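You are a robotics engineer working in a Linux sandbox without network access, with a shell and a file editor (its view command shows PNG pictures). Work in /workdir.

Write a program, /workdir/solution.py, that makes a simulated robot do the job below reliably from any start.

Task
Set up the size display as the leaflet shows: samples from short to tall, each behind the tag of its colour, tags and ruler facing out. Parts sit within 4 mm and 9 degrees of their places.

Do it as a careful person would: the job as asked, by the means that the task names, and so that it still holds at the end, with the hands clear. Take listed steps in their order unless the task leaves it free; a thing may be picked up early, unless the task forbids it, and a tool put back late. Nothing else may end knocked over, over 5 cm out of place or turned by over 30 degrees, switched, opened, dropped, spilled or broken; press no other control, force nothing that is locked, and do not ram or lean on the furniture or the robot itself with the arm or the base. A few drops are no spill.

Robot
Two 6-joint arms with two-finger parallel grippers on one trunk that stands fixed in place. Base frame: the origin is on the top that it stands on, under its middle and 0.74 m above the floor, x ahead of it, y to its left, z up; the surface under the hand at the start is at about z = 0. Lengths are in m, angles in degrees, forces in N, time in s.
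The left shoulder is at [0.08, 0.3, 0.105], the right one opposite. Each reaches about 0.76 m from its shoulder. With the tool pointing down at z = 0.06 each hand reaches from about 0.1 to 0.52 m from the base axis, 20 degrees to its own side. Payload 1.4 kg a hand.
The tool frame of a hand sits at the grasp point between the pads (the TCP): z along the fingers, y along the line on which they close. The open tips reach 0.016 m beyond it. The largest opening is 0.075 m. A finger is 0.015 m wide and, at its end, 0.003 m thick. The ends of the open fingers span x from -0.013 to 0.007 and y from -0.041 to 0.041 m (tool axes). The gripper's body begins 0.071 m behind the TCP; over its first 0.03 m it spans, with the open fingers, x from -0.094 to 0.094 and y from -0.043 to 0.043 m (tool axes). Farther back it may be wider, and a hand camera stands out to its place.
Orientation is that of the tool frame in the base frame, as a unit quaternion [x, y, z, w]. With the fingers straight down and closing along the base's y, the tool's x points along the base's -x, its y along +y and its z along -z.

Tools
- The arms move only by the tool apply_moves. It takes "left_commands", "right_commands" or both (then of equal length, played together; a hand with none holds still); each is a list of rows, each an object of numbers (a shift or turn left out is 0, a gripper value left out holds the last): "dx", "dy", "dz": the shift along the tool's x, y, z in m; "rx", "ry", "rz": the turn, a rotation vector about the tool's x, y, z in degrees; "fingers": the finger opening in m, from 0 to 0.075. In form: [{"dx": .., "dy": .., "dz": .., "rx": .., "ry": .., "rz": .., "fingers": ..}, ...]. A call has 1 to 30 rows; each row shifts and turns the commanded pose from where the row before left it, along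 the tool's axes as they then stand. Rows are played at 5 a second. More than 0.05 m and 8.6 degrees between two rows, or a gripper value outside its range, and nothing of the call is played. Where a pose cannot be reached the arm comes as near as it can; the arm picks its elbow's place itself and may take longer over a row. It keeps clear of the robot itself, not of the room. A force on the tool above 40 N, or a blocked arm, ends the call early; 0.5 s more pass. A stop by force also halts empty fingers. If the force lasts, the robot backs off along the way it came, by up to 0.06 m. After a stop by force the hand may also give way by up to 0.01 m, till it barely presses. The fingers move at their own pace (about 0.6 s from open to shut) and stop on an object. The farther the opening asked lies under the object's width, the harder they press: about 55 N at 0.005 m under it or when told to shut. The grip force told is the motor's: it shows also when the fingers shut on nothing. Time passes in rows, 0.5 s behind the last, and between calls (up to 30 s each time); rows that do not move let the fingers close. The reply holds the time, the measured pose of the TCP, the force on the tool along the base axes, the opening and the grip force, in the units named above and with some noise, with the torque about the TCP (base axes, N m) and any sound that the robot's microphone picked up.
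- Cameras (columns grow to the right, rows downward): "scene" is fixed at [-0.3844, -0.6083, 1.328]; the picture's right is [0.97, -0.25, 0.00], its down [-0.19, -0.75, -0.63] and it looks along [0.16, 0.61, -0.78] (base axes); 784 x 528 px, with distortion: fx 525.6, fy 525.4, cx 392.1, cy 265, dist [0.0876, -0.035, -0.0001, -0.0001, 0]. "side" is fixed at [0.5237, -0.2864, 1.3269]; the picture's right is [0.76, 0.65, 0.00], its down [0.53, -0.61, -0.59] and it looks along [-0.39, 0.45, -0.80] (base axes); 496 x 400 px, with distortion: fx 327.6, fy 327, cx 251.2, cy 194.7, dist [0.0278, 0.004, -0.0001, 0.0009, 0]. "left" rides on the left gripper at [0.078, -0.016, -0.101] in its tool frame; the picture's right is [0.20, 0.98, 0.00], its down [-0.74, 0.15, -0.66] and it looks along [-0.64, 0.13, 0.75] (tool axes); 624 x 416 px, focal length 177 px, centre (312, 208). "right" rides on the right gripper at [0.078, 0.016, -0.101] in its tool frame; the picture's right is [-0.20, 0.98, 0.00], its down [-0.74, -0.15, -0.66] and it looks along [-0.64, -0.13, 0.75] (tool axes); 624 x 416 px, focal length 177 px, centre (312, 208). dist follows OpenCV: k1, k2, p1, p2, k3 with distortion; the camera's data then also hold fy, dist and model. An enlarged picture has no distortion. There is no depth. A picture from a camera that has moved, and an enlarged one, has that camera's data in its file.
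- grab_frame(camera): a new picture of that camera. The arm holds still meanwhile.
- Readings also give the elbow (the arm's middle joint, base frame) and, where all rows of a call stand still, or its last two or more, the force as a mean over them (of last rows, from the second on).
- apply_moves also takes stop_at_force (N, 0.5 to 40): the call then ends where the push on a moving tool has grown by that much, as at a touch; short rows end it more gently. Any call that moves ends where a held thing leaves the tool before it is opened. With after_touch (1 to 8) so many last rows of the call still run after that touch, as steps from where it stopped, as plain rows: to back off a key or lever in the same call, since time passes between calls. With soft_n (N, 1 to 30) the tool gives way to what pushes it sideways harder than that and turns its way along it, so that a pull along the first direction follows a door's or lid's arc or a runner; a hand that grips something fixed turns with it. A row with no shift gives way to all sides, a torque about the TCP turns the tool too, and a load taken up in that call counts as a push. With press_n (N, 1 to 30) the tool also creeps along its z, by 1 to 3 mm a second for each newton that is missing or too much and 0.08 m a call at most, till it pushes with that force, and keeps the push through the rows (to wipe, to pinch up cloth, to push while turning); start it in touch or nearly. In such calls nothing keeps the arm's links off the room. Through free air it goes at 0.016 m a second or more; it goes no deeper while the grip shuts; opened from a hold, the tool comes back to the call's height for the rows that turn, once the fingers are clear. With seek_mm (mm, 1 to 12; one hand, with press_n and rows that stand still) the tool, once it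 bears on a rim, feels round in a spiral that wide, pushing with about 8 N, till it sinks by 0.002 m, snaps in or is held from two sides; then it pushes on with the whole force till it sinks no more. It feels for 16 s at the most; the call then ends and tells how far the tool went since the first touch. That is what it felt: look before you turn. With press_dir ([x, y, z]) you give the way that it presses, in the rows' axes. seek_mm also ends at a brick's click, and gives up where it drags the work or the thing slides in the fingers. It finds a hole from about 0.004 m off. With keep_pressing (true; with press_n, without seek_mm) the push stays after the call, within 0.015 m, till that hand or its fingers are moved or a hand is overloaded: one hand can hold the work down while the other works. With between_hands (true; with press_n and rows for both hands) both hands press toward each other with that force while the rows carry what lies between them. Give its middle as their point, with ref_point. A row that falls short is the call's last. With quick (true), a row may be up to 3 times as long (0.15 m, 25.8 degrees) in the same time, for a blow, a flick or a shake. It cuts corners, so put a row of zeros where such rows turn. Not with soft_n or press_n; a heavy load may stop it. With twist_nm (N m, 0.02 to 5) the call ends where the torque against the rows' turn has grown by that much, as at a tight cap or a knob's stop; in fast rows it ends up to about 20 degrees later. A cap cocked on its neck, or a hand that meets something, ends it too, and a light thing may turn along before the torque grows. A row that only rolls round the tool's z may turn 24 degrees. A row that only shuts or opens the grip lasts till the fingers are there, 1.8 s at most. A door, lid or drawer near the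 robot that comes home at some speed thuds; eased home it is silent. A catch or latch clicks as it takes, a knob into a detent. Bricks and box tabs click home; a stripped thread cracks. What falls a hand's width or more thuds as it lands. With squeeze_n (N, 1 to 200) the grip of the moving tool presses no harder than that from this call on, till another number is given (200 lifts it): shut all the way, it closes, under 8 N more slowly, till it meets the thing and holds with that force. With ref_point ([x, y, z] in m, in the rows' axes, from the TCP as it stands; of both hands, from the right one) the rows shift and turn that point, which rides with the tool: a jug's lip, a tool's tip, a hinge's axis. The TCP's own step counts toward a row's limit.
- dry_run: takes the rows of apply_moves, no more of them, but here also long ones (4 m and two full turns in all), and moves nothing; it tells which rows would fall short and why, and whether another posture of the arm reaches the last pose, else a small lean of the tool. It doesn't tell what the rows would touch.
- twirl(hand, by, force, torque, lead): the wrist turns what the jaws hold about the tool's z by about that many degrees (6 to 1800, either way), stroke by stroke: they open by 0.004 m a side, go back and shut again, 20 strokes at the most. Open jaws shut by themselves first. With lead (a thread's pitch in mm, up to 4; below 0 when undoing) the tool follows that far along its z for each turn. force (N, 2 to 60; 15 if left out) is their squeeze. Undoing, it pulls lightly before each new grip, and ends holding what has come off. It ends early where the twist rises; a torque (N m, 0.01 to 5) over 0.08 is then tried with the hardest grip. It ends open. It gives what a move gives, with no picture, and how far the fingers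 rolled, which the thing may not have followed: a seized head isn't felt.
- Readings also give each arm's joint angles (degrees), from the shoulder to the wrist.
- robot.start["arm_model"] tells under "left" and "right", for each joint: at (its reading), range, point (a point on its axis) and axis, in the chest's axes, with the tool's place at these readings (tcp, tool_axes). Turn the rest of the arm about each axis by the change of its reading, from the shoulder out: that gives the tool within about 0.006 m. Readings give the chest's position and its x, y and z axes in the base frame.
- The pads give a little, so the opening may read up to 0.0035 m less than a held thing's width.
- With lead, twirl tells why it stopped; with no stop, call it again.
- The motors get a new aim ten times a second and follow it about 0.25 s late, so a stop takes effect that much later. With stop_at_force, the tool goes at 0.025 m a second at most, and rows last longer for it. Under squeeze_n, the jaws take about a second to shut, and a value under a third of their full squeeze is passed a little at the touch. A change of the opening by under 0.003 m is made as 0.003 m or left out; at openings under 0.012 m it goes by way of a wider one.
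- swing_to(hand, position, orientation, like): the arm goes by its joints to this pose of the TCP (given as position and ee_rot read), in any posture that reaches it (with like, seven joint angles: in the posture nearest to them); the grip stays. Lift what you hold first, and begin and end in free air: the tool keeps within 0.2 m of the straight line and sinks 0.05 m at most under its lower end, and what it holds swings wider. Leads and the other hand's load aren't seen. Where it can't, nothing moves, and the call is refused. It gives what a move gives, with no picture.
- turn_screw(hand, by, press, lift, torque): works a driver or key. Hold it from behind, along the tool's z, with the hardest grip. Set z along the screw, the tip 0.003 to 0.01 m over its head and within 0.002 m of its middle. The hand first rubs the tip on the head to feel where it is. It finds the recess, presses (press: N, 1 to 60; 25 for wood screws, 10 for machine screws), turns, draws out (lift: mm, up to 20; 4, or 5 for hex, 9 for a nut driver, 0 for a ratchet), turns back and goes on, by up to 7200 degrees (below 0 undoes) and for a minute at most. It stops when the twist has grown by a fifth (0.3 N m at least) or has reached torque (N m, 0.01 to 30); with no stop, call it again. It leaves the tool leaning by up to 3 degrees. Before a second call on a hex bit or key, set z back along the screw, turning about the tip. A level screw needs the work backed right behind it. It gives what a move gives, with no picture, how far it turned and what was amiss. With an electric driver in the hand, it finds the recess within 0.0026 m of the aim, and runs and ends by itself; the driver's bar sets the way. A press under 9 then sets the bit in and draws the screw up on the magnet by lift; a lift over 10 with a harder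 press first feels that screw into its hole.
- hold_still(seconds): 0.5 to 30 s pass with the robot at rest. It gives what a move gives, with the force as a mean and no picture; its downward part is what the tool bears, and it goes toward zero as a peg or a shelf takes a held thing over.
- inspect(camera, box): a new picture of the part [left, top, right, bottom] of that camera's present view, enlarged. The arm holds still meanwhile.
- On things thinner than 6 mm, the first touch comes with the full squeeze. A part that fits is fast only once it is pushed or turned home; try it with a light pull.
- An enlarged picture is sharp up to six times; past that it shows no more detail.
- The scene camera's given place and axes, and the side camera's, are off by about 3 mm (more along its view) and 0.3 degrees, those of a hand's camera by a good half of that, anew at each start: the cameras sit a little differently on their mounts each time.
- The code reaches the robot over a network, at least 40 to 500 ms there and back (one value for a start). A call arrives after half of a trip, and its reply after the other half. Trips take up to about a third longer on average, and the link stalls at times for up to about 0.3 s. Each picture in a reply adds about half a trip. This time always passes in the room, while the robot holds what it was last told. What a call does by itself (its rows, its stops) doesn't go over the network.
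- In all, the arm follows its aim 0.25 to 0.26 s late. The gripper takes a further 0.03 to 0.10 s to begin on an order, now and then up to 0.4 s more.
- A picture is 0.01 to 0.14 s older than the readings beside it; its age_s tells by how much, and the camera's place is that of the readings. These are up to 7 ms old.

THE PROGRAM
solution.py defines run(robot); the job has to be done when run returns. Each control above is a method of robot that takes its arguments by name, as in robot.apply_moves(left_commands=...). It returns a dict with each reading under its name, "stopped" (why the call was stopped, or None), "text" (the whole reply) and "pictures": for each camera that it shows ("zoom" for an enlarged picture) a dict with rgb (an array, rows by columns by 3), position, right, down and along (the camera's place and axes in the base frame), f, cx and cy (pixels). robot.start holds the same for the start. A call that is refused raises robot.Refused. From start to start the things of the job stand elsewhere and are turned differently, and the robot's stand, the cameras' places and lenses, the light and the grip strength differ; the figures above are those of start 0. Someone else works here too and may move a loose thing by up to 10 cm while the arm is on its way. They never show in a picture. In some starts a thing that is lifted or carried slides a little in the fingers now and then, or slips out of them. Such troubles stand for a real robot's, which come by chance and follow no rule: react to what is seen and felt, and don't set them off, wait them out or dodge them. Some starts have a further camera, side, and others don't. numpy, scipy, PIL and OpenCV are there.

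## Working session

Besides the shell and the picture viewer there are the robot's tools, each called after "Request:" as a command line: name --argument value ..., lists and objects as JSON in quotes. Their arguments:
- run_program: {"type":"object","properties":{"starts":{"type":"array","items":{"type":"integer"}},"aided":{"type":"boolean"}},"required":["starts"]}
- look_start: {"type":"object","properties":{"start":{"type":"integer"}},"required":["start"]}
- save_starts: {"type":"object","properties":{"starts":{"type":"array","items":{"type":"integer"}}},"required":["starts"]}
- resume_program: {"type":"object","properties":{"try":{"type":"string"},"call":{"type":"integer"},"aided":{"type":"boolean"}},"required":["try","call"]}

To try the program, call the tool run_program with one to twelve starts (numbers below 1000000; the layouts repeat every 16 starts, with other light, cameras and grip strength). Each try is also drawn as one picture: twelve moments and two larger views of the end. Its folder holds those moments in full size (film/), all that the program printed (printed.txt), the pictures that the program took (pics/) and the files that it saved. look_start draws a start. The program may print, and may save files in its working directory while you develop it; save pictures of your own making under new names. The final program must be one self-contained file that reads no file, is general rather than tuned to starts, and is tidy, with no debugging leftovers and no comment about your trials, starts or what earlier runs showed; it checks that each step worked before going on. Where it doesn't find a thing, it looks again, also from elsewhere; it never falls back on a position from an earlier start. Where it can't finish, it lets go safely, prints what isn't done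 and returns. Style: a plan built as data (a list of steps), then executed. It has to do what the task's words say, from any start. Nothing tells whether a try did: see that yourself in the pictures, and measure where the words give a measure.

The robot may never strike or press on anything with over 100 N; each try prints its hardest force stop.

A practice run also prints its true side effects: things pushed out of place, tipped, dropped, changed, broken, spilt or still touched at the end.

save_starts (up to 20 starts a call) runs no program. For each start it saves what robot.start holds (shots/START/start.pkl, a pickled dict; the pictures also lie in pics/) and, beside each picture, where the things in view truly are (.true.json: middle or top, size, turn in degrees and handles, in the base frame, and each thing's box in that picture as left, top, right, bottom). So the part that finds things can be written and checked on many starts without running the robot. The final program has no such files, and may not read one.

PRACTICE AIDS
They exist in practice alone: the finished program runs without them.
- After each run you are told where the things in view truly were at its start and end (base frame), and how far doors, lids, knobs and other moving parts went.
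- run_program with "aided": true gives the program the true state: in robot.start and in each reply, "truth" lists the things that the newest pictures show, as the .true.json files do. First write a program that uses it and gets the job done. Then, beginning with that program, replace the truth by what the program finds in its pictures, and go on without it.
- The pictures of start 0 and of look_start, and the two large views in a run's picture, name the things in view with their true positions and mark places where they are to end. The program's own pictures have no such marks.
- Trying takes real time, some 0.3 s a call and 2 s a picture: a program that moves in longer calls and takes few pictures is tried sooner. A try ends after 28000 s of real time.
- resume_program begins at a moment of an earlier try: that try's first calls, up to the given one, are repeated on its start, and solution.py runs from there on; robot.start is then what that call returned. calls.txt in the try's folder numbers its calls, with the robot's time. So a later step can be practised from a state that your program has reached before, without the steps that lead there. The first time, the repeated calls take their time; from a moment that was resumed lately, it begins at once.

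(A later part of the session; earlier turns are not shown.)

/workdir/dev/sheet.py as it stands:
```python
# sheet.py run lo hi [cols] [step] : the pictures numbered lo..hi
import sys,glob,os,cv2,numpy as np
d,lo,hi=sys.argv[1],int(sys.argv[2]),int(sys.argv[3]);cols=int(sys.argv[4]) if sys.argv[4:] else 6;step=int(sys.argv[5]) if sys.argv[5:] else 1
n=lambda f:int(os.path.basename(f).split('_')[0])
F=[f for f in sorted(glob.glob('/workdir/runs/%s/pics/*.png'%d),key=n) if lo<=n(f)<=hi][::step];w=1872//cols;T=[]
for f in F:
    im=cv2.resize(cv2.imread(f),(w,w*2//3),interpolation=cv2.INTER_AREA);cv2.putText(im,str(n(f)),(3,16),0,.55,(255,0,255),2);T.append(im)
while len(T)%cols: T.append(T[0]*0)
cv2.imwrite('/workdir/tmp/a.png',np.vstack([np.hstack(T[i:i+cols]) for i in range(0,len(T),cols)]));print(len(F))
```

```bash
cd /workdir; python3 dev/sheet.py 028_start168 1095 1290 6; cp tmp/a.png tmp/b.png; ls runs/028_start168/pics | grep png | sort -n | awk -F_ '$1>690 && $1<905' | tr '\n' ' ' | sed 's/.png//g'
```

```text
34
691_zoom 697_left 698_zoom 701_zoom 718_left 719_zoom 722_zoom 737_left 738_zoom 741_zoom 770_left 771_zoom 773_zoom 788_zoom 792_left 793_zoom 810_zoom 814_zoom 818_zoom 822_zoom 826_zoom 832_zoom 839_zoom 843_zoom 849_zoom 853_zoom 859_zoom 866_zoom 872_zoom 878_zoom 882_zoom 886_zoom 894_left 895_zoom 896_zoom 899_left 900_zoom 901_zoom 904_left 
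```

View /workdir/tmp/b.png

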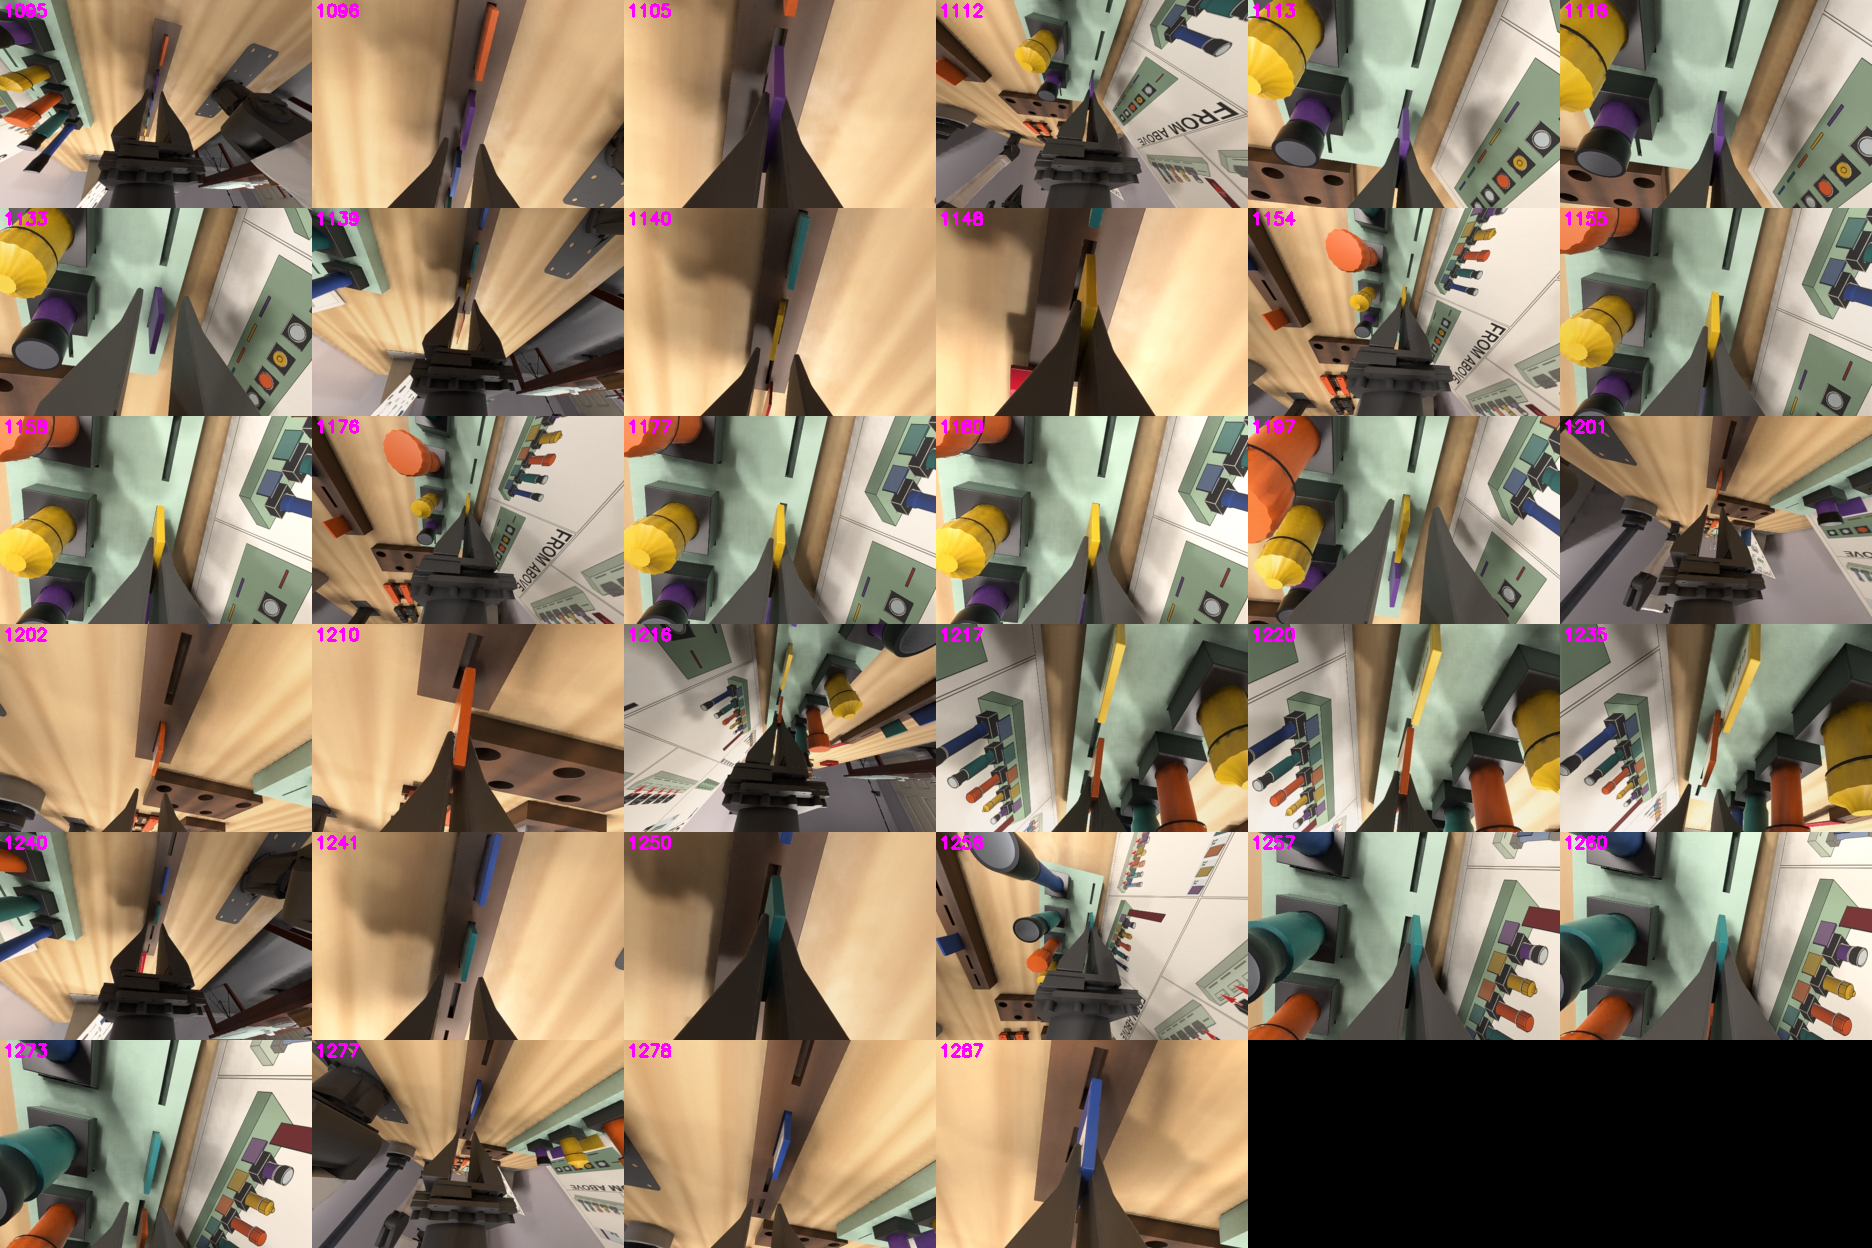

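```bash
cd /workdir; python3 dev/sheet.py 028_start168 675 830 6; cp tmp/a.png tmp/b.png; ls runs/028_start167/pics | grep png | sort -n | awk -F_ '$1>230 && $1<520' | tr '\n' ' ' | sed 's/.png//g'
```

```text
24
234_zoom 245_zoom 249_zoom 254_zoom 258_zoom 269_zoom 274_zoom 278_zoom 290_left 291_zoom 302_zoom 309_left 310_zoom 313_zoom 330_zoom 334_left 335_zoom 345_zoom 350_left 351_zoom 353_zoom 369_zoom 378_left 379_zoom 387_zoom 395_left 396_zoom 398_zoom 420_zoom 425_left 431_zoom 435_zoom 439_zoom 445_zoom 449_zoom 454_zoom 458_zoom 462_zoom 467_zoom 471_zoom 477_zoom 484_zoom 488_zoom 492_zoom 496_zoom 501_zoom 507_zoom 513_zoom 519_zoom 
```

View /workdir/tmp/b.png

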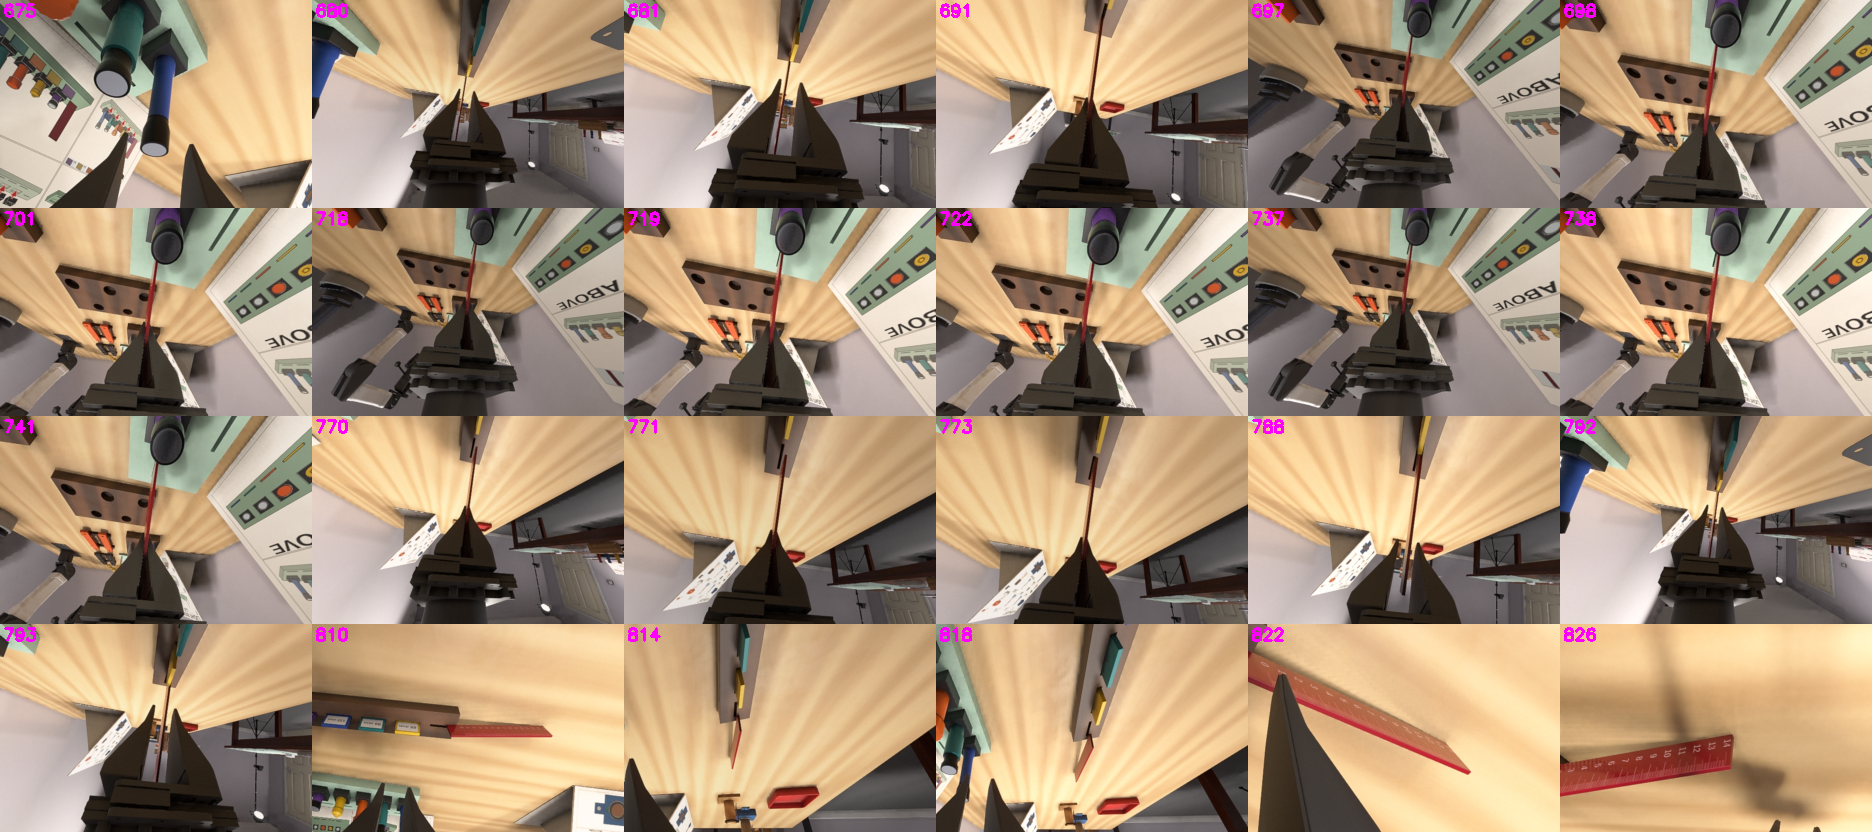

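```bash
cd /workdir; python3 dev/sheet.py 028_start167 425 520 5
```

```text
20
```

View /workdir/tmp/a.png

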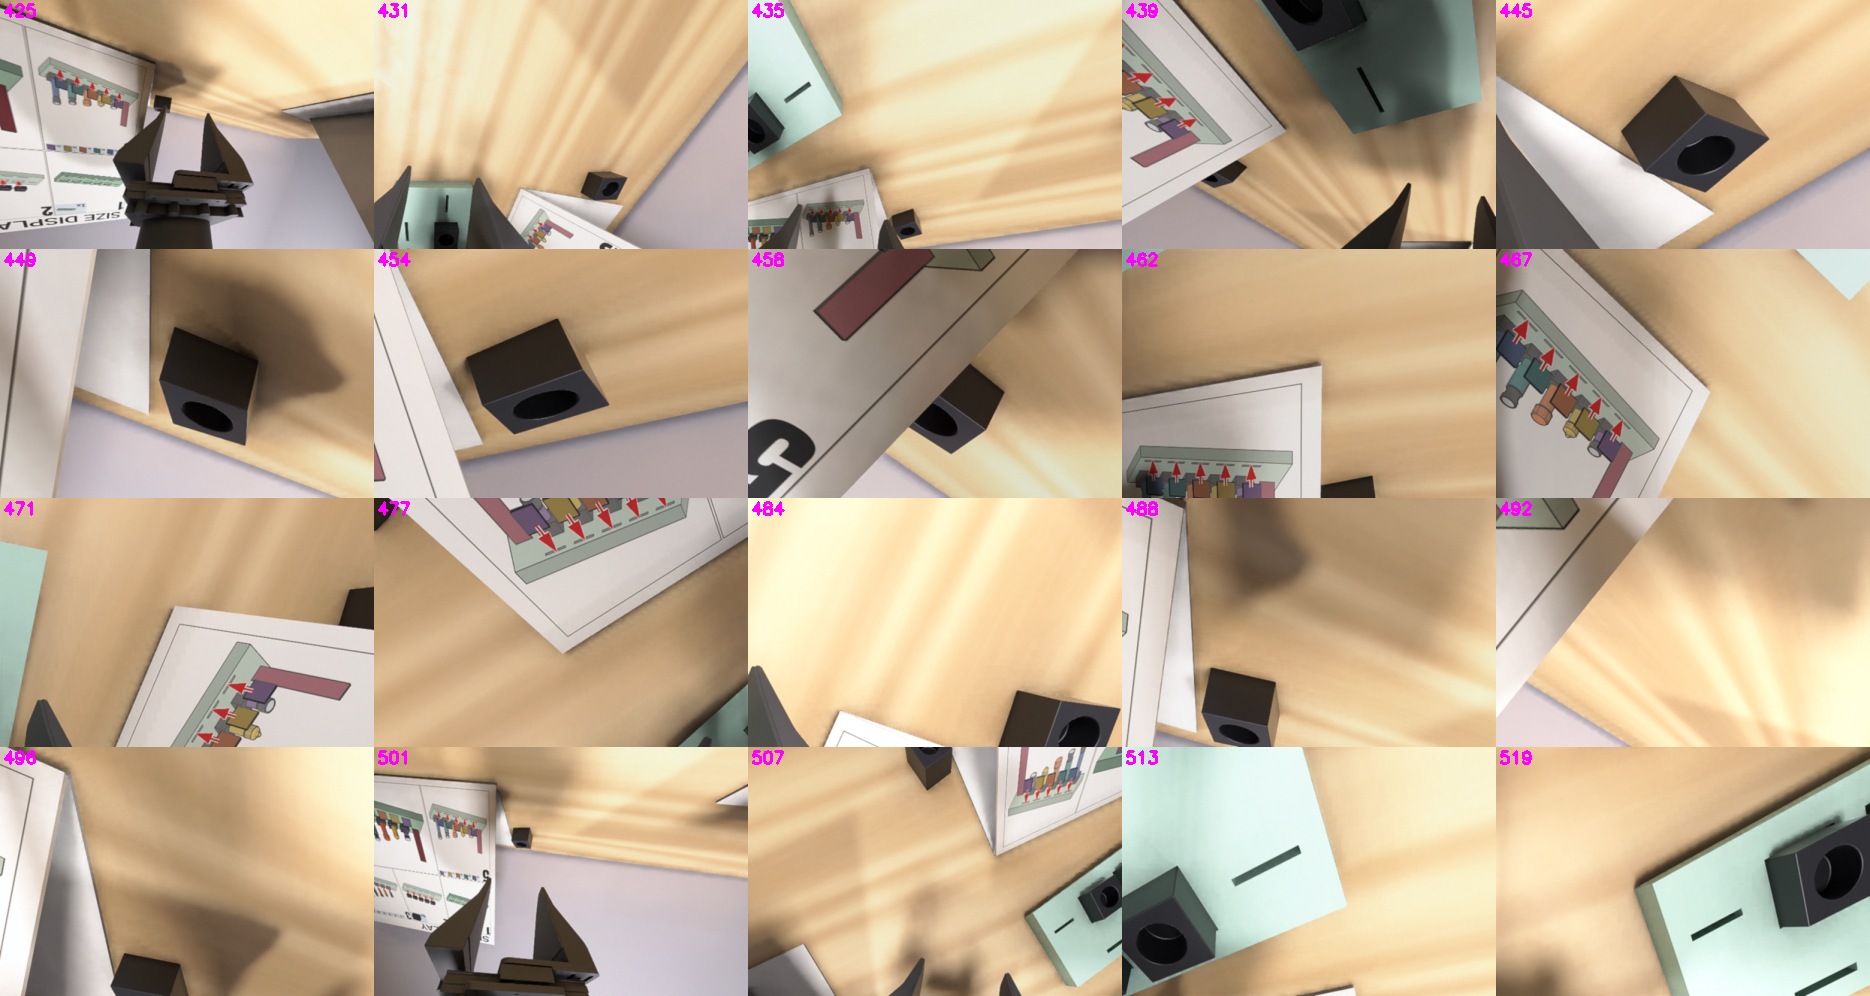

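```bash
cd /workdir; ls; wc -l src/*.py solution.py; ls runs | tail -30
```

```text
build.py
dev
exp
lib.py
mont.py
pics
runs
shots
solution.py
src
start0
tmp
    41 src/00_head.py
    70 src/10_geometry.py
   235 src/20_arm.py
   239 src/30_shapes.py
   200 src/40_vision.py
   183 src/45_search.py
    85 src/50_calibration.py
   229 src/55_scene.py
   380 src/60_planner.py
   449 src/70_worker.py
    59 src/80_plan.py
  2168 solution.py
  4338 total
023_start122
024_start112
025_start130
025_start132
025_start134
025_start136
025_start139
025_start140
025_start141
026_start142
026_start143
026_start146
026_start147
026_start149
026_start150
026_start157
027_start160
027_start161
027_start162
027_start163
027_start164
027_start165
027_start166
028_start167
028_start168
028_start169
028_start170
028_start171
028_start172
028_start173
```

```bash
cd /workdir; cat src/00_head.py src/10_geometry.py src/20_arm.py src/30_shapes.py
```

```text
"""Set up the size display: plinths, samples from short to tall, ruler and tags.

The hand cameras find the things and, from views of the board, the errors of the arms' readings.
Every part is then looked at, taken, measured in the hand, fitted into its seat and checked.
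Lengths are in m and angles in radians; a frame is a 4 x 4 matrix.
"""
import itertools
import re
from contextlib import suppress
from dataclasses import dataclass, field
from functools import cache, cached_property, reduce

import cv2
import numpy as np
from scipy import ndimage
from scipy.optimize import least_squares, linear_sum_assignment
from scipy.sparse.csgraph import dijkstra
from scipy.spatial import ConvexHull
from scipy.spatial.transform import Rotation

MM = 1e-3
DEG = np.pi / 180
X, Y, Z = 0, 1, 2
RANDOM = np.random.default_rng(0)
U = np.array([MM] * 3 + [DEG] * 3)  # dbg


class Failed(Exception):
    """A step did not work; the message says why."""


class Barred(Failed):
    """A move was not made, as the arm would meet the robot's own body."""


class Lost(Failed):
    """A thing is not where it was thought to be."""

    def __init__(self, thing):
        super().__init__(f"the {thing.name} is not where it was")
        self.thing = thing
# ---------------------------------------------------------------- geometry

def shift(x=0.0, y=0.0, z=0.0):
    T = np.tile(np.eye(4), np.broadcast(x, y, z).shape + (1, 1))
    T[..., X, 3], T[..., Y, 3], T[..., Z, 3] = x, y, z
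    return T


def turn(axis, angle):
    T = np.tile(np.eye(4), np.shape(angle) + (1, 1))
    i, j = (axis + 1) % 3, (axis + 2) % 3
    T[..., i, i] = T[..., j, j] = np.cos(angle)
    T[..., j, i], T[..., i, j] = np.sin(angle), -np.sin(angle)
    return T


def standing(x, y, yaw=0.0, z=0.0):
    return shift(x, y, z) @ turn(Z, yaw)


def inv(T):
    return np.linalg.inv(T)


def twist(v):
    """The frame for a shift and a rotation vector."""
    v = np.asarray(v, float)
    T = shift(v[..., 0], v[..., 1], v[..., 2])
    T[..., :3, :3] = Rotation.from_rotvec(v[..., 3:].reshape(-1, 3)).as_matrix().reshape(v.shape[:-1] + (3, 3))
    return T


def untwist(T):
    angles = Rotation.from_matrix(T[..., :3, :3].reshape(-1, 3, 3)).as_rotvec()
    return np.concatenate([T[..., :3, 3], angles.reshape(T.shape[:-2] + (3,))], -1)


def apply(T, points):
    return np.asarray(points) @ np.swapaxes(T[..., :3, :3], -1, -2) + (T[..., None, :3, 3] if T.ndim > 2 else T[:3, 3])


def norm(v):
    return np.sqrt(np.einsum("...i,...i", v, v))


def unit(v):
    return v / np.maximum(norm(v), 1e-12)[..., None]


def heading(T):
    return np.arctan2(T[..., Y, X], T[..., X, X])


def lean(T):
    return np.arccos(np.clip(T[..., Z, Z], -1, 1))


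def lying(T):
    return lean(T) > 45 * DEG


def ramp(value, low, high):
    return np.clip((value - low) / (high - low), 0, 1)


def spread_in(pose, deviations):
    """The covariance of a pose's twist, given six standard deviations in the frame that the pose is seen from."""
    back = pose[:3, :3].T
    carry = np.block([[back, -back @ np.cross(np.eye(3), pose[:3, 3])], [np.zeros((3, 3)), back]])
    return carry @ np.diag(np.square(deviations)) @ carry.T
# ---------------------------------------------------------------- arms

# Joints, from the shoulder out: yaw, shoulder, elbow, pitch, side, roll.
SIDES = {"left": 1, "right": -1}
TOOL_DOWN = turn(Y, np.pi)
WRIST_TO_TCP = np.array([0.044, 0, 0.1663])
LOWEST = np.array([-146, -86, 27, -87, -86, -116.5]) * DEG     # the elbow keeps well short of the straight arm
HIGHEST = np.array([146, 116, 173, 87, 86, 116.5]) * DEG
FRICTION = np.array([0.24, 0.68, 0.52, 0.58, 0.55, 0.45]) * DEG    # how far a moving joint trails its aim
STIFFNESS = np.array([80, 80, 80, 10, 10, 10])      # N m per radian
OPEN = 0.075
ROW = {"dx": 1, "dy": 1, "dz": 1, "rx": DEG, "ry": DEG, "rz": DEG}      # a row's fields and their units

# The errors of an arm's readings, with their likely sizes.
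OFFSET, BASE, TOOL, CAMERA, SAG, PLAY = (slice(*ends) for ends in itertools.pairwise((0, 6, 12, 15, 18, 22, 28)))
ERROR_SIZE = np.r_[np.array([1, 1, 1, 3, 3, 3]) * DEG, 3 * MM, 3 * MM, 6 * MM, np.array([1, 1, 0.3]) * DEG,
                   [3 * MM] * 3, [0.2 * DEG] * 3, np.array([0.05, 0.1, 0.5, 0.5]) * DEG, [0.1 * DEG] * 6]


def links(q):
    """The frames of upper arm, forearm, wrist and tool, seen from the foot of the arm's first joint."""
    q = np.moveaxis(q, -1, 0)
    upper = turn(Z, q[0]) @ shift(0.02) @ turn(Y, q[1])
    fore = upper @ shift(z=0.264) @ turn(Y, q[2] - np.pi / 2)
    wrist = fore @ shift(0.245, 0, 0.06) @ turn(Y, q[3] - np.pi / 2)
    return upper, fore, wrist, wrist @ shift(z=-0.074) @ turn(X, q[4]) @ turn(Z, q[5]) @ TOOL_DOWN @ shift(*WRIST_TO_TCP)


def joints_for(tool):
    """The joints that give these tool frames (seen as in links); NaN where they are too far."""
    x, y, z = np.moveaxis(tool[..., :3, 3] - tool[..., :3, :3] @ WRIST_TO_TCP, -1, 0)
    yaw = np.arctan2(y, x)
    M = turn(Z, -yaw) @ tool @ TOOL_DOWN
    tilt = np.arctan2(M[..., X, Z], M[..., Z, Z])
    out, up = np.hypot(x, y) - 0.02 + 0.074 * np.sin(tilt), z + 0.074 * np.cos(tilt)
    upper, fore = 0.264, np.hypot(0.245, 0.06)
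    with np.errstate(invalid="ignore"):
        bend = np.arccos((out ** 2 + up ** 2 - upper ** 2 - fore ** 2) / (2 * upper * fore))
    shoulder = np.arctan2(out, up) - np.arctan2(fore * np.sin(bend), upper + fore * np.cos(bend))
    elbow = bend + np.arctan2(0.06, 0.245)
    return np.stack([yaw, shoulder, elbow, tilt - shoulder - elbow + np.pi,
                     np.arcsin(np.clip(-M[..., Y, Z], -1, 1)), np.arctan2(M[..., Y, X], M[..., Y, Y])], -1)


def weight_torques(q):
    """Roughly what the arm's own weight asks of the shoulder, elbow, pitch and side joints (N m)."""
    upper, fore, wrist, _ = links(q * [0, 1, 1, 1, 1, 1])
    hand = wrist @ shift(z=-0.074) @ turn(X, q[..., 4]) @ shift(z=-0.08)
    pitch = 7 * (hand - wrist)[..., X, 3] - 0.4 * wrist[..., X, Z]
    elbow = pitch + 17 * (wrist - fore)[..., X, 3]
    return np.stack([elbow + 28 * (fore - upper)[..., X, 3], elbow, pitch,
                     -7 * hand[..., Y, 3] * wrist[..., Z, Z]], -1)


def friction(q):
    """FRICTION in this posture: at shoulder and elbow it grows with the load."""
    return FRICTION + np.pad((np.abs(weight_torques(q)) - [5.5, 4.5, 0, 0]) * [0.085, 0.1, 0, 0] * DEG, 1)


def raised(yaw, side=0.0, roll=0.0):
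    """Joint positions with the hand drawn in, high above everything on the bench."""
    return np.array([yaw, -30, 90, 85, side, roll]) * DEG


class Arm:
    """One arm. `read` and `aim` are its measured and commanded joints; `error` turns readings into true poses."""

    def __init__(self, robot, hand):
        self.robot, self.hand, self.side = robot, hand, SIDES[hand]
        self.foot = shift(0.06, 0.3 * self.side, 0.105)
        self.parked = raised(60 * self.side)
        self.error = np.zeros(len(ERROR_SIZE))
        self.gains = np.ones(3)
        self.note(robot.start)
        self.aim, self.command = self.read, links(self.read)[-1]
        self.opening = OPEN
        self.barred = []      # joint positions that the robot would not take

    def note(self, reply):
        self.angles = reply[f"{self.hand}_joint angles"]
        j, s = np.radians(self.angles), self.side
        coarse = np.array([-s * j[0], j[1], j[3], j[4], s * (j[5] - np.pi / 2), s * j[6]])
        tool = links(coarse)[-1]
        tool[:3, 3] = reply[f"{self.hand}_position"] - self.foot[:3, 3]
        fine = joints_for(tool)
        self.read = fine if np.abs(fine - coarse).max() < 1 * DEG else coarse
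        self.width = reply[f"{self.hand}_width"]

    def true_links(self, q, pull=0.0, error=None):
        """The links in the base frame for these readings; `pull` is the aim's lead over them."""
        error = self.error if error is None else error
        true = q + error[..., OFFSET] + error[..., PLAY] * np.clip(pull / FRICTION, -1, 1)
        true[..., 1:5] += error[..., SAG] * weight_torques(q)
        foot = self.foot @ twist(error[..., BASE])
        *arm, tool = (foot @ link for link in links(true))
        return *arm, tool @ shift(*np.moveaxis(error[..., TOOL], -1, 0))

    def mount(self, error=None):
        """The camera's frame in the tool's."""
        return MOUNTS[self.hand] @ twist(np.r_[0, 0, 0, (self.error if error is None else error)[CAMERA]])

    def tool(self, q=None):
        if q is None:
            return self.true_links(self.read, self.aim - self.read)[-1]
        return self.true_links(q)[-1]

    def solve(self, tool):
        """The readings at which the tool truly has these poses; NaN where it can't."""
        true = joints_for(inv(self.foot @ twist(self.error[BASE])) @ tool @ shift(*-self.error[TOOL]))
        q = true - self.error[OFFSET]
        q[..., 1:5] -= self.error[SAG] * weight_torques(q)
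        return np.where(((q > LOWEST) & (q < HIGHEST)).all(-1, keepdims=True), q, np.nan)

    def send(self, aims, fingers):
        """Make one call with a row for each aim. The robot rounds the rows, so each makes up for the one before."""
        command, rows = self.command, []
        for tool in links(aims)[-1]:
            step = untwist(inv(command) @ tool)
            step = np.r_[step[:3].round(4), (step[3:] / DEG).round(2)]
            command = command @ twist(step * list(ROW.values()))
            rows.append(dict(zip(ROW, step.tolist())))
        if fingers is not None:
            rows[0]["fingers"] = self.opening = float(np.clip(fingers, 0, OPEN))
        order = {f"{self.hand}_commands": rows}
        if np.abs(aims - self.aim).max() > 3 * DEG:
            if short := re.search(r"fall short: row (\d+)", self.robot.dry_run(**order)["text"]):
                self.barred.append(aims[int(short[1]) - 1])
                raise Barred(f"the {self.hand} arm would meet the robot's body")
        try:
            reply = self.robot.apply_moves(**order)
        except self.robot.Refused as refusal:
            raise Failed(f"a move of the {self.hand} arm was refused ({refusal})") from refusal
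        self.note(reply)
        self.aim, self.command = aims[-1], command
        if reply["stopped"] or any("out of reach" in key for key in reply):
            self.aim, self.command = self.read, links(self.read)[-1]
            raise Failed(f"the {self.hand} arm stopped short ({reply['stopped'] or 'out of reach'})")

    def play(self, aims, fingers=None):
        """Move the aim through these joint positions, a row each, or more where a step is too long for one."""
        aims = np.vstack([self.aim, aims])
        while True:
            tools = links(aims)[-1]
            steps = untwist(inv(tools[:-1]) @ tools[1:])
            long = np.flatnonzero((norm(steps[:, :3]) > 0.045) | (norm(steps[:, 3:]) > 8.3 * DEG))
            if not len(long):
                break
            aims = np.insert(aims, long + 1, (aims[long] + aims[long + 1]) / 2, axis=0)
        for first in range(1, len(aims), 30):
            self.send(aims[first:first + 30], fingers if first == 1 else None)

    def follow(self, path, push=0.0, fingers=None):
        """Pass through these joint positions, a row each, with the aim ahead by the joints' friction and the push."""
        if np.isnan(path).any():
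            raise Failed(f"the {self.hand} arm cannot reach")
        lag, aims = np.clip((self.aim - self.read - push) / friction(self.read), -1, 1), []
        for q, step in zip(path, np.diff(path, axis=0, prepend=self.read[None])):
            lag = np.clip(lag + step / (0.02 * DEG), -1, 1)
            aims.append(q + lag * friction(q) + push)
        self.play(aims + aims[-1:], fingers)

    def anchor(self):
        """Set the aim to where the arm is. Near its own body the robot trims moves without telling, so the aim can stray."""
        aim, tool = self.read, self.foot @ links(self.read)[-1]
        with suppress(self.robot.Refused):
            self.note(self.robot.swing_to(hand=self.hand, position=tool[:3, 3].tolist(), like=list(self.angles),
                                          orientation=Rotation.from_matrix(tool[:3, :3]).as_quat().tolist()))
            self.aim, self.command = aim, links(aim)[-1]

    def travel(self, waypoints, fingers=None):
        """Go through these joint positions, easing in and out."""
        corners = np.vstack([self.read, waypoints])
        cost = np.abs(np.diff(corners, axis=0)) * np.array([1.6, 1.6, 1.4, 1, 1, 0.8]) / (7 * DEG)
        along = np.r_[0, np.cumsum(norm(cost) + 1e-9)]
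        t = np.linspace(0, 1, int(along[-1] * 1.3) + 4)[1:]
        eased = along[-1] * (t - 0.45 * np.sin(2 * np.pi * t) / np.pi)
        self.follow(np.stack([np.interp(eased, along, joint) for joint in corners.T], -1), fingers=fingers)

    def rise(self, height):
        """Go straight up by this much, or as far as the arm can."""
        t = np.linspace(0, 1, int(abs(height) / (6 * MM)) + 4)[1:]
        path = self.solve(shift(z=np.sin(t * np.pi / 2) * height) @ self.tool(self.read))
        path = path[np.isfinite(path.cumsum(0)).all(-1)]
        if height > 0 and len(path):
            self.follow(path)

    def levers(self, point):
        """How a point of the tool moves with each joint."""
        return (apply(self.tool(self.read + 1e-6 * np.eye(6)), [point])[:, 0] - apply(self.tool(self.read), point)) / 1e-6

    def glide(self, tool, speed=0.03, point=(0, 0, 0), force=(0, 0, 0)):
        """Go straight to a pose nearby, turning about a point of the tool, which pushes with this force."""
        start = self.tool(self.read) @ shift(*point)
        step = untwist(inv(start) @ tool @ shift(*point))
        t = np.linspace(0, 1, int(max(norm(step[:3]), 0.15 * norm(step[3:])) / (0.2 * speed)) + 4)[1:]
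        tools = start @ twist(np.sin(t * np.pi / 2)[:, None] * step) @ inv(shift(*point))
        self.follow(self.solve(tools), self.levers(point) @ force / STIFFNESS)

    def creep(self, steps, point):
        """Turn some joints a little further, leaving alone those that would hardly move the point.

        Where something holds the tool back, each call adds to the push, up to a few newtons.
        """
        moving = np.abs(steps) * np.maximum(norm(self.levers(point)), 0.06) > 0.3 * MM
        lead = np.sign(steps) * np.clip(np.sign(steps) * (self.aim - self.read), *np.outer([0.7, 2.5], friction(self.read)))
        aim = np.where(moving, self.read + steps + lead, self.aim)
        self.play([*np.linspace(self.aim, aim, 4)[1:], aim])

    def home_in(self, tool, point, tolerance):
        """Correct the pose till a point of the tool is where it should be; its height matters least."""
        for slack in np.array([0, 0, 0, 0.2, 0.4, 0.7, 1, 1.5, 2]) * MM:
            if norm((apply(self.tool(), point) - apply(tool, point)) * [1, 1, 0.6]) < tolerance + slack:
                return
            steps = self.solve(tool) - self.solve(self.tool())
            if np.isnan(steps).any():
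                break
            self.creep(steps, point)
        raise Failed(f"the {self.hand} hand did not get to its place")

    def nudge(self, point, way):
        """Shift a point of the tool a little, mostly by wrist and shoulder. The big joints never ease off upward."""
        levers, ease = self.levers(point), np.array([0.03, 1, 0.03, 4, 4, 0])
        steps = ease * (levers @ np.linalg.solve(levers.T * ease @ levers + 1e-5 * np.eye(3), way))
        steps[1:3] *= steps[1:3] * levers[1:3, Z] < 0
        self.creep(steps, point)

    def sway(self, point, force, push=(0, 0, 0)):
        """Let a point of the tool push to and fro with this force, and for good with that one."""
        levers = self.levers(point)
        aim, swing = self.aim + levers @ push / STIFFNESS, levers @ force / STIFFNESS
        swing[3:5] += np.clip(swing[3:5] / (0.5 * DEG), -1, 1) * FRICTION[3:5]
        self.play([*aim + np.array([0.4, 0.8, 1, 0.4, -0.4, -0.8, -1, -0.4, 0.4, 0.6, 0, 0])[:, None] * swing])

    def set_fingers(self, opening):
        self.play([self.aim], opening)
# ---------------------------------------------------------------- shapes

# What a pixel can show. Each is one bit, so that a surface may look like several of them.
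WOOD, GREEN, DARK, GREY, DUSK, BROWN, RED, PURPLE, YELLOW, ORANGE, TEAL, BLUE, PRINT, SEEN = (1 << bit for bit in range(14))
BLACK = DARK | GREY | DUSK      # black things mirror the lamps and the bench
UP = np.array([0.0, 0, 1])


def outside(beyond):
    """The signed distance from a box, given how far beyond it a point is along each axis."""
    return norm(np.maximum(beyond, 0)) + np.minimum(reduce(np.maximum, np.moveaxis(beyond, -1, 0)), 0)


class Solid:
    """A convex piece of a thing."""

    def __init__(self, corners, colour=0):
        self.corners, self.colour = np.array(corners, float), colour
        self.planes = np.unique(ConvexHull(self.corners).equations.round(7), axis=0)

    def distance(self, points):
        return (points @ self.planes[:, :3].T + self.planes[:, 3]).max(-1)

    @cached_property
    def wires(self):
        """Points on the lines between all corners."""
        return np.vstack([np.linspace(a, b, int(norm(b - a) / (6 * MM)) + 2) for a, b in itertools.combinations(self.corners, 2)])

    def outline(self, eye):
        return []

    def hides(self, eye, points, margin):
        """Whether the piece, grown by the margin, lies between the eye and each point."""
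        at_eye = self.planes[:, :3] @ eye + self.planes[:, 3] - margin
        rate = (points - eye) @ self.planes[:, :3].T
        crossing = -at_eye / np.where(np.abs(rate) < 1e-12, 1e-12, rate)
        return np.where(rate < 0, crossing, 0).max(-1) < np.minimum(np.where(rate < 0, 1, crossing).min(-1), 1)


class Block(Solid):
    def __init__(self, length, width, bottom, top, colour):
        self.half = np.array([length, width, top - bottom]) * MM / 2
        self.middle = UP * (top + bottom) * MM / 2
        super().__init__(self.middle + self.half * list(itertools.product((-1, 1), repeat=3)), colour)

    def distance(self, points):
        return outside(np.abs(points - self.middle) - self.half)

    def outline(self, eye):
        """Points on the silhouette as the eye sees it, with the edges' directions and a way out of the piece."""
        axes, rows = np.eye(3), []
        for k, a, b in itertools.product(range(3), (-1, 1), (-1, 1)):
            first, second = a * axes[k - 1], b * axes[k - 2]
            middle = self.middle + (first + second) * self.half
            if ((eye - middle) @ first > 0) != ((eye - middle) @ second > 0):
                count = int(np.clip(self.half[k] / (1.5 * MM), 3, 28))
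                rows += [(middle + t * self.half * axes[k], axes[k], unit(first + second))
                         for t in (np.arange(count) + 0.5) / count * 1.8 - 0.9]
        return rows


class Rod(Solid):
    def __init__(self, radius, bottom, top, colour):
        self.radius, self.ends = radius * MM, (bottom * MM, top * MM)
        ring = self.radius / np.cos(np.pi / 12) * self.spokes(np.arange(12) * np.pi / 6)
        super().__init__([point + UP * z for point in ring for z in self.ends], colour)
        self.planes[:, 3] += np.where(np.abs(self.planes[:, Z]) < 0.5, 0.035 * self.radius, 0)

    @staticmethod
    def spokes(angles):
        return np.stack([np.cos(angles), np.sin(angles), np.zeros_like(angles)], -1)

    def distance(self, points):
        return outside(np.stack([norm(points[..., :2]) - self.radius,
                                 np.maximum(self.ends[0] - points[..., Z], points[..., Z] - self.ends[1])], -1))

    def outline(self, eye):
        toward = np.arctan2(eye[Y], eye[X])
        seen = np.arccos(min(self.radius / max(norm(eye[:2]), 1e-9), 1))
        count = int(np.clip((self.ends[1] - self.ends[0]) / (3 * MM), 2, 14))
        rows = [(out * self.radius + UP * z, UP, out) for out in self.spokes(toward + np.array([-seen, seen]))
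                for z in np.linspace(*self.ends, count + 2)[1:-1] if seen > 0.2]
        for z, way in zip(self.ends, (-1, 1)):
            for out in self.spokes(toward + (np.arange(24) + 0.5) * np.pi / 12):
                point = out * self.radius + UP * z
                if ((eye - point) @ out > 0) != ((eye[Z] - z) * way > 0):
                    rows.append((point, np.cross(UP, out), unit(out + way * UP)))
        return rows


def square_rim(x, y, length, width, z):
    rows = []
    for out in Rod.spokes(np.arange(4) * np.pi / 2):
        along, half = np.cross(UP, out), np.array([length, width, 0]) / 2
        steps = np.linspace(-0.75, 0.75, 6) if np.abs(along) @ half > 5 else [-0.3, 0, 0.3]
        rows += [((np.array([x, y, z]) + (out + t * along) * half) * MM, along, out) for t in steps]
    return rows


def round_rim(radius, z):
    return [((out * radius + UP * z) * MM, np.cross(UP, out), out) for out in Rod.spokes(np.arange(24) * np.pi / 12)]


def lattice(xs, ys, zs):
    return np.array(list(itertools.product(xs, ys, zs))) * MM


@dataclass
class Mark:
    """What tells one side of a part from the opposite: points on it that are lighter than some others, by this ratio at least."""
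    out: tuple
    light: np.ndarray
    dark: np.ndarray
    ratio: float


@dataclass(eq=False)
class Shape:
    """A thing's pieces, around its upright axis with z = 0 at its foot, and the rims of the holes in its top."""
    solids: list
    rims: list = field(default_factory=list)
    turns: int = 1      # ways to stand that serve equally; 0 for a round thing
    holds: tuple = ()   # heights down to which the fingertips may come to take it (mm)
    band: tuple = ()    # radius and height of the ring at which a round thing's first colour ends (mm)
    mark: Mark = None

    def __post_init__(self):
        self.corners = np.vstack([solid.corners for solid in self.solids])
        self.height = self.corners[:, Z].max()
        self.radius = norm(self.corners[:, :2]).max()
        self.colour, self.middle = self.solids[0].colour, UP * self.height / 2

    def turned(self, axis, angle):
        """A turn about the middle."""
        return shift(*self.middle) @ turn(axis, angle) @ shift(*-self.middle)

    def distance(self, points):
        return np.min([solid.distance(points) for solid in self.solids], axis=0)

    @cached_property
    def skin(self):
        """Points all over the surface, some 12 mm apart."""
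        left = np.vstack([solid.wires for solid in self.solids])
        left, points = np.vstack([self.corners, left[self.distance(left) > -1 * MM]]), []
        while len(left):
            points.append(left[0])
            left = left[norm(left - left[0]) > 12 * MM]
        return np.array(points)

    def edges(self, eye):
        """Points, directions, ways out and inner colours (0 at a rim) of the edges that the eye sees."""
        rows = [(*row, solid.colour) for solid in self.solids for row in solid.outline(eye)]
        rows += [(*row, 0) for row in self.rims if eye[Z] > self.height]
        points, _, out, _ = (np.array(column) for column in zip(*rows))
        keep = np.ones(len(points), bool)
        for solid in self.solids if len(self.solids) > 1 else ():
            keep &= ~solid.hides(eye, eye + 3 * (points + 1.0 * MM * out - eye), 0.0)
        rows = list(itertools.compress(rows, keep))
        if self.band and norm(eye[:2]) > 3 * self.radius:
            rows += [((out * self.band[0] + UP * self.band[1]) * MM, np.cross(UP, out), UP, self.colour)
                     for out in Rod.spokes(np.arctan2(eye[Y], eye[X]) + np.linspace(-0.8, 0.8, 10))]
        return [np.array(column) for column in zip(*rows)]


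PLACES = [-85 + 53 * k for k in range(5)]      # along the board and the rack, from the ruler's end (mm)
RULER_PLACE = -135
BOARD = Shape([Block(320, 110, 0, 28, GREEN)],
              [row for x in PLACES for row in square_rim(x, 20, 37.15, 37.15, 28) + square_rim(x, -40, 37.1, 4.9, 28)]
              + square_rim(RULER_PLACE, 20, 28.9, 3.6, 28))
RACK = Shape([Block(320, 40, 0, 24, BROWN)],
             [row for x in PLACES for row in square_rim(x, 0, 38, 5.9, 24)] + square_rim(RULER_PLACE, 0, 30.3, 3.8, 24), turns=2)
RACK_SEATS = [shift(RULER_PLACE * MM, 0, 4 * MM)] + [shift(x * MM, 0, 12 * MM) for x in PLACES]
TRAY = Shape([Block(180, 100, 0, 20, BROWN)], turns=2)
LEAFLET = Shape([Block(420, 1, 0, 297, PRINT),     # the sheet and the easel behind it, before they lean back
                 Solid([(x * MM, y * MM, z * MM) for x in (-145, 145) for y, z in ((2, 5), (2, 292), (170, 90))])])
LEAFLET_LEAN = turn(X, -27 * DEG)
HOLE = Mark((0, 0, 1), lattice((-14, -11, 11, 14), (-14, -11, 11, 14), [28]), lattice(range(-6, 7, 4), range(-6, 7, 4), [28]), 1.5)
TICKS = Mark((0, -1, 0), lattice((10.5, 12), [-1.5], range(30, 160, 6)), lattice((2, 5), [-1.5], range(30, 160, 6)), 1.1)
LABEL = Mark((0, -1, 0), lattice(range(-12, 13, 6), [-2], (19, 22, 32, 34)), lattice(range(-12, 13, 6), [-2], (5, 9, 13.5)), 1.6)
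PLINTH = Shape([Block(36, 36, 0, 28, BLACK)], round_rim(11.5, 28), turns=4, holds=(14,), mark=HOLE)
RULER = Shape([Block(28, 3, 0, 165, RED)], holds=(75, 95, 115), mark=TICKS)
SAMPLES = {     # from short to tall
    "key light": Shape([Rod(11, 0, 37, PURPLE), Rod(12.9, 42, 54, BLACK)], turns=0, holds=(37,), band=(11, 37.2)),
    "pill capsule": Shape([Rod(11, 0, 47, YELLOW), Rod(12, 48, 59, YELLOW), Rod(4, 59, 68, YELLOW)],
                          turns=0, holds=(43,), band=(12.6, 47.6)),
    "match case": Shape([Rod(11, 0, 65, ORANGE), Rod(14.3, 66, 83, ORANGE)], turns=0, holds=(64,), band=(14.3, 66)),
    "monocular": Shape([Rod(11, 0, 28, TEAL), Rod(13, 34, 76, TEAL), Rod(10.6, 76, 88, BLACK), Rod(12.5, 92, 99, BLACK)],
                       turns=0, holds=(56,), band=(13, 76)),
    "penlight": Shape([Rod(11, 0, 28, BLUE), Rod(9.3, 34, 92, BLUE), Rod(12, 102, 122, BLACK)],
                      turns=0, holds=(101,), band=(9.3, 92.4)),
}
TAGS = {name: Shape([Block(36, 4, 0, 40, shape.colour)], holds=(20,), mark=LABEL) for name, shape in SAMPLES.items()}

# A finger, in mm: its outline in the tool's x and z, with its thickness there; and the gripper's body.
FINGER = [(-1, 16, 2.5), (11, 16, 2.5), (-15, 0, 4), (-33, -20, 11), (-58, -40, 19), (11, -55, 26), (-98, -53, 26),
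          (-98, -70, 26), (11, -70, 26)]
FINGERS = {s: Solid([(x * MM, s * y * MM, z * MM) for x, z, thick in FINGER for y in (0, thick)]) for s in (-1, 1)}
BODY = Solid(lattice((-98, 11), (-50, 50), (-200, -62)))
UPPER_ARM = Shape([Block(78, 52, 0, 264, 0)])
FOREARM = Shape([Block(320, 70, -40, 100, 0)])
SHOULDER = Shape([Block(102, 42, -105, 43, 0)])
MOUNTS = {"left": twist(np.r_[np.array([77.8, -16.2, -100.6]) * MM, np.array([-34.35, -27.95, 74.72]) * DEG]),
          "right": twist(np.r_[np.array([77.9, 16.3, -99.9]) * MM, np.array([-29.5, -36.25, 96.85]) * DEG])}


@dataclass(eq=False)
class Thing:
    name: str
    shape: Shape
    pose: np.ndarray = None
    berth: float = 0.0      # extra room to leave round it
    fallen: bool = False    # if so, it may not be the way round that it is taken for

    def distance(self, points):
        return self.shape.distance(apply(inv(self.pose), points))

    def hides(self, eye, points, margin):
        back = inv(self.pose)
        return np.any([solid.hides(apply(back, eye), apply(back, points), margin) for solid in self.shape.solids], axis=0)


class Group:
    """A holder and the things that stand in it, as one shape in the holder's frame."""

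    def __init__(self, things):
        self.members = [Thing(thing.name, thing.shape, inv(things[0].pose) @ thing.pose) for thing in things]
        self.corners = np.vstack([apply(member.pose, member.shape.corners) for member in self.members])

    def edges(self, eye):
        rows = []
        for member in self.members:
            points, along, out, colours = member.shape.edges(apply(inv(member.pose), eye))
            points, along, out = apply(member.pose, points), along @ member.pose[:3, :3].T, out @ member.pose[:3, :3].T
            keep = np.ones(len(points), bool)
            for other in self.members:
                if other is not member:
                    keep &= ~other.hides(eye, points + 2 * MM * unit(eye - points), 1 * MM)
            rows.append((points[keep], along[keep], out[keep], colours[keep]))
        return [np.concatenate(column) for column in zip(*rows)]
```

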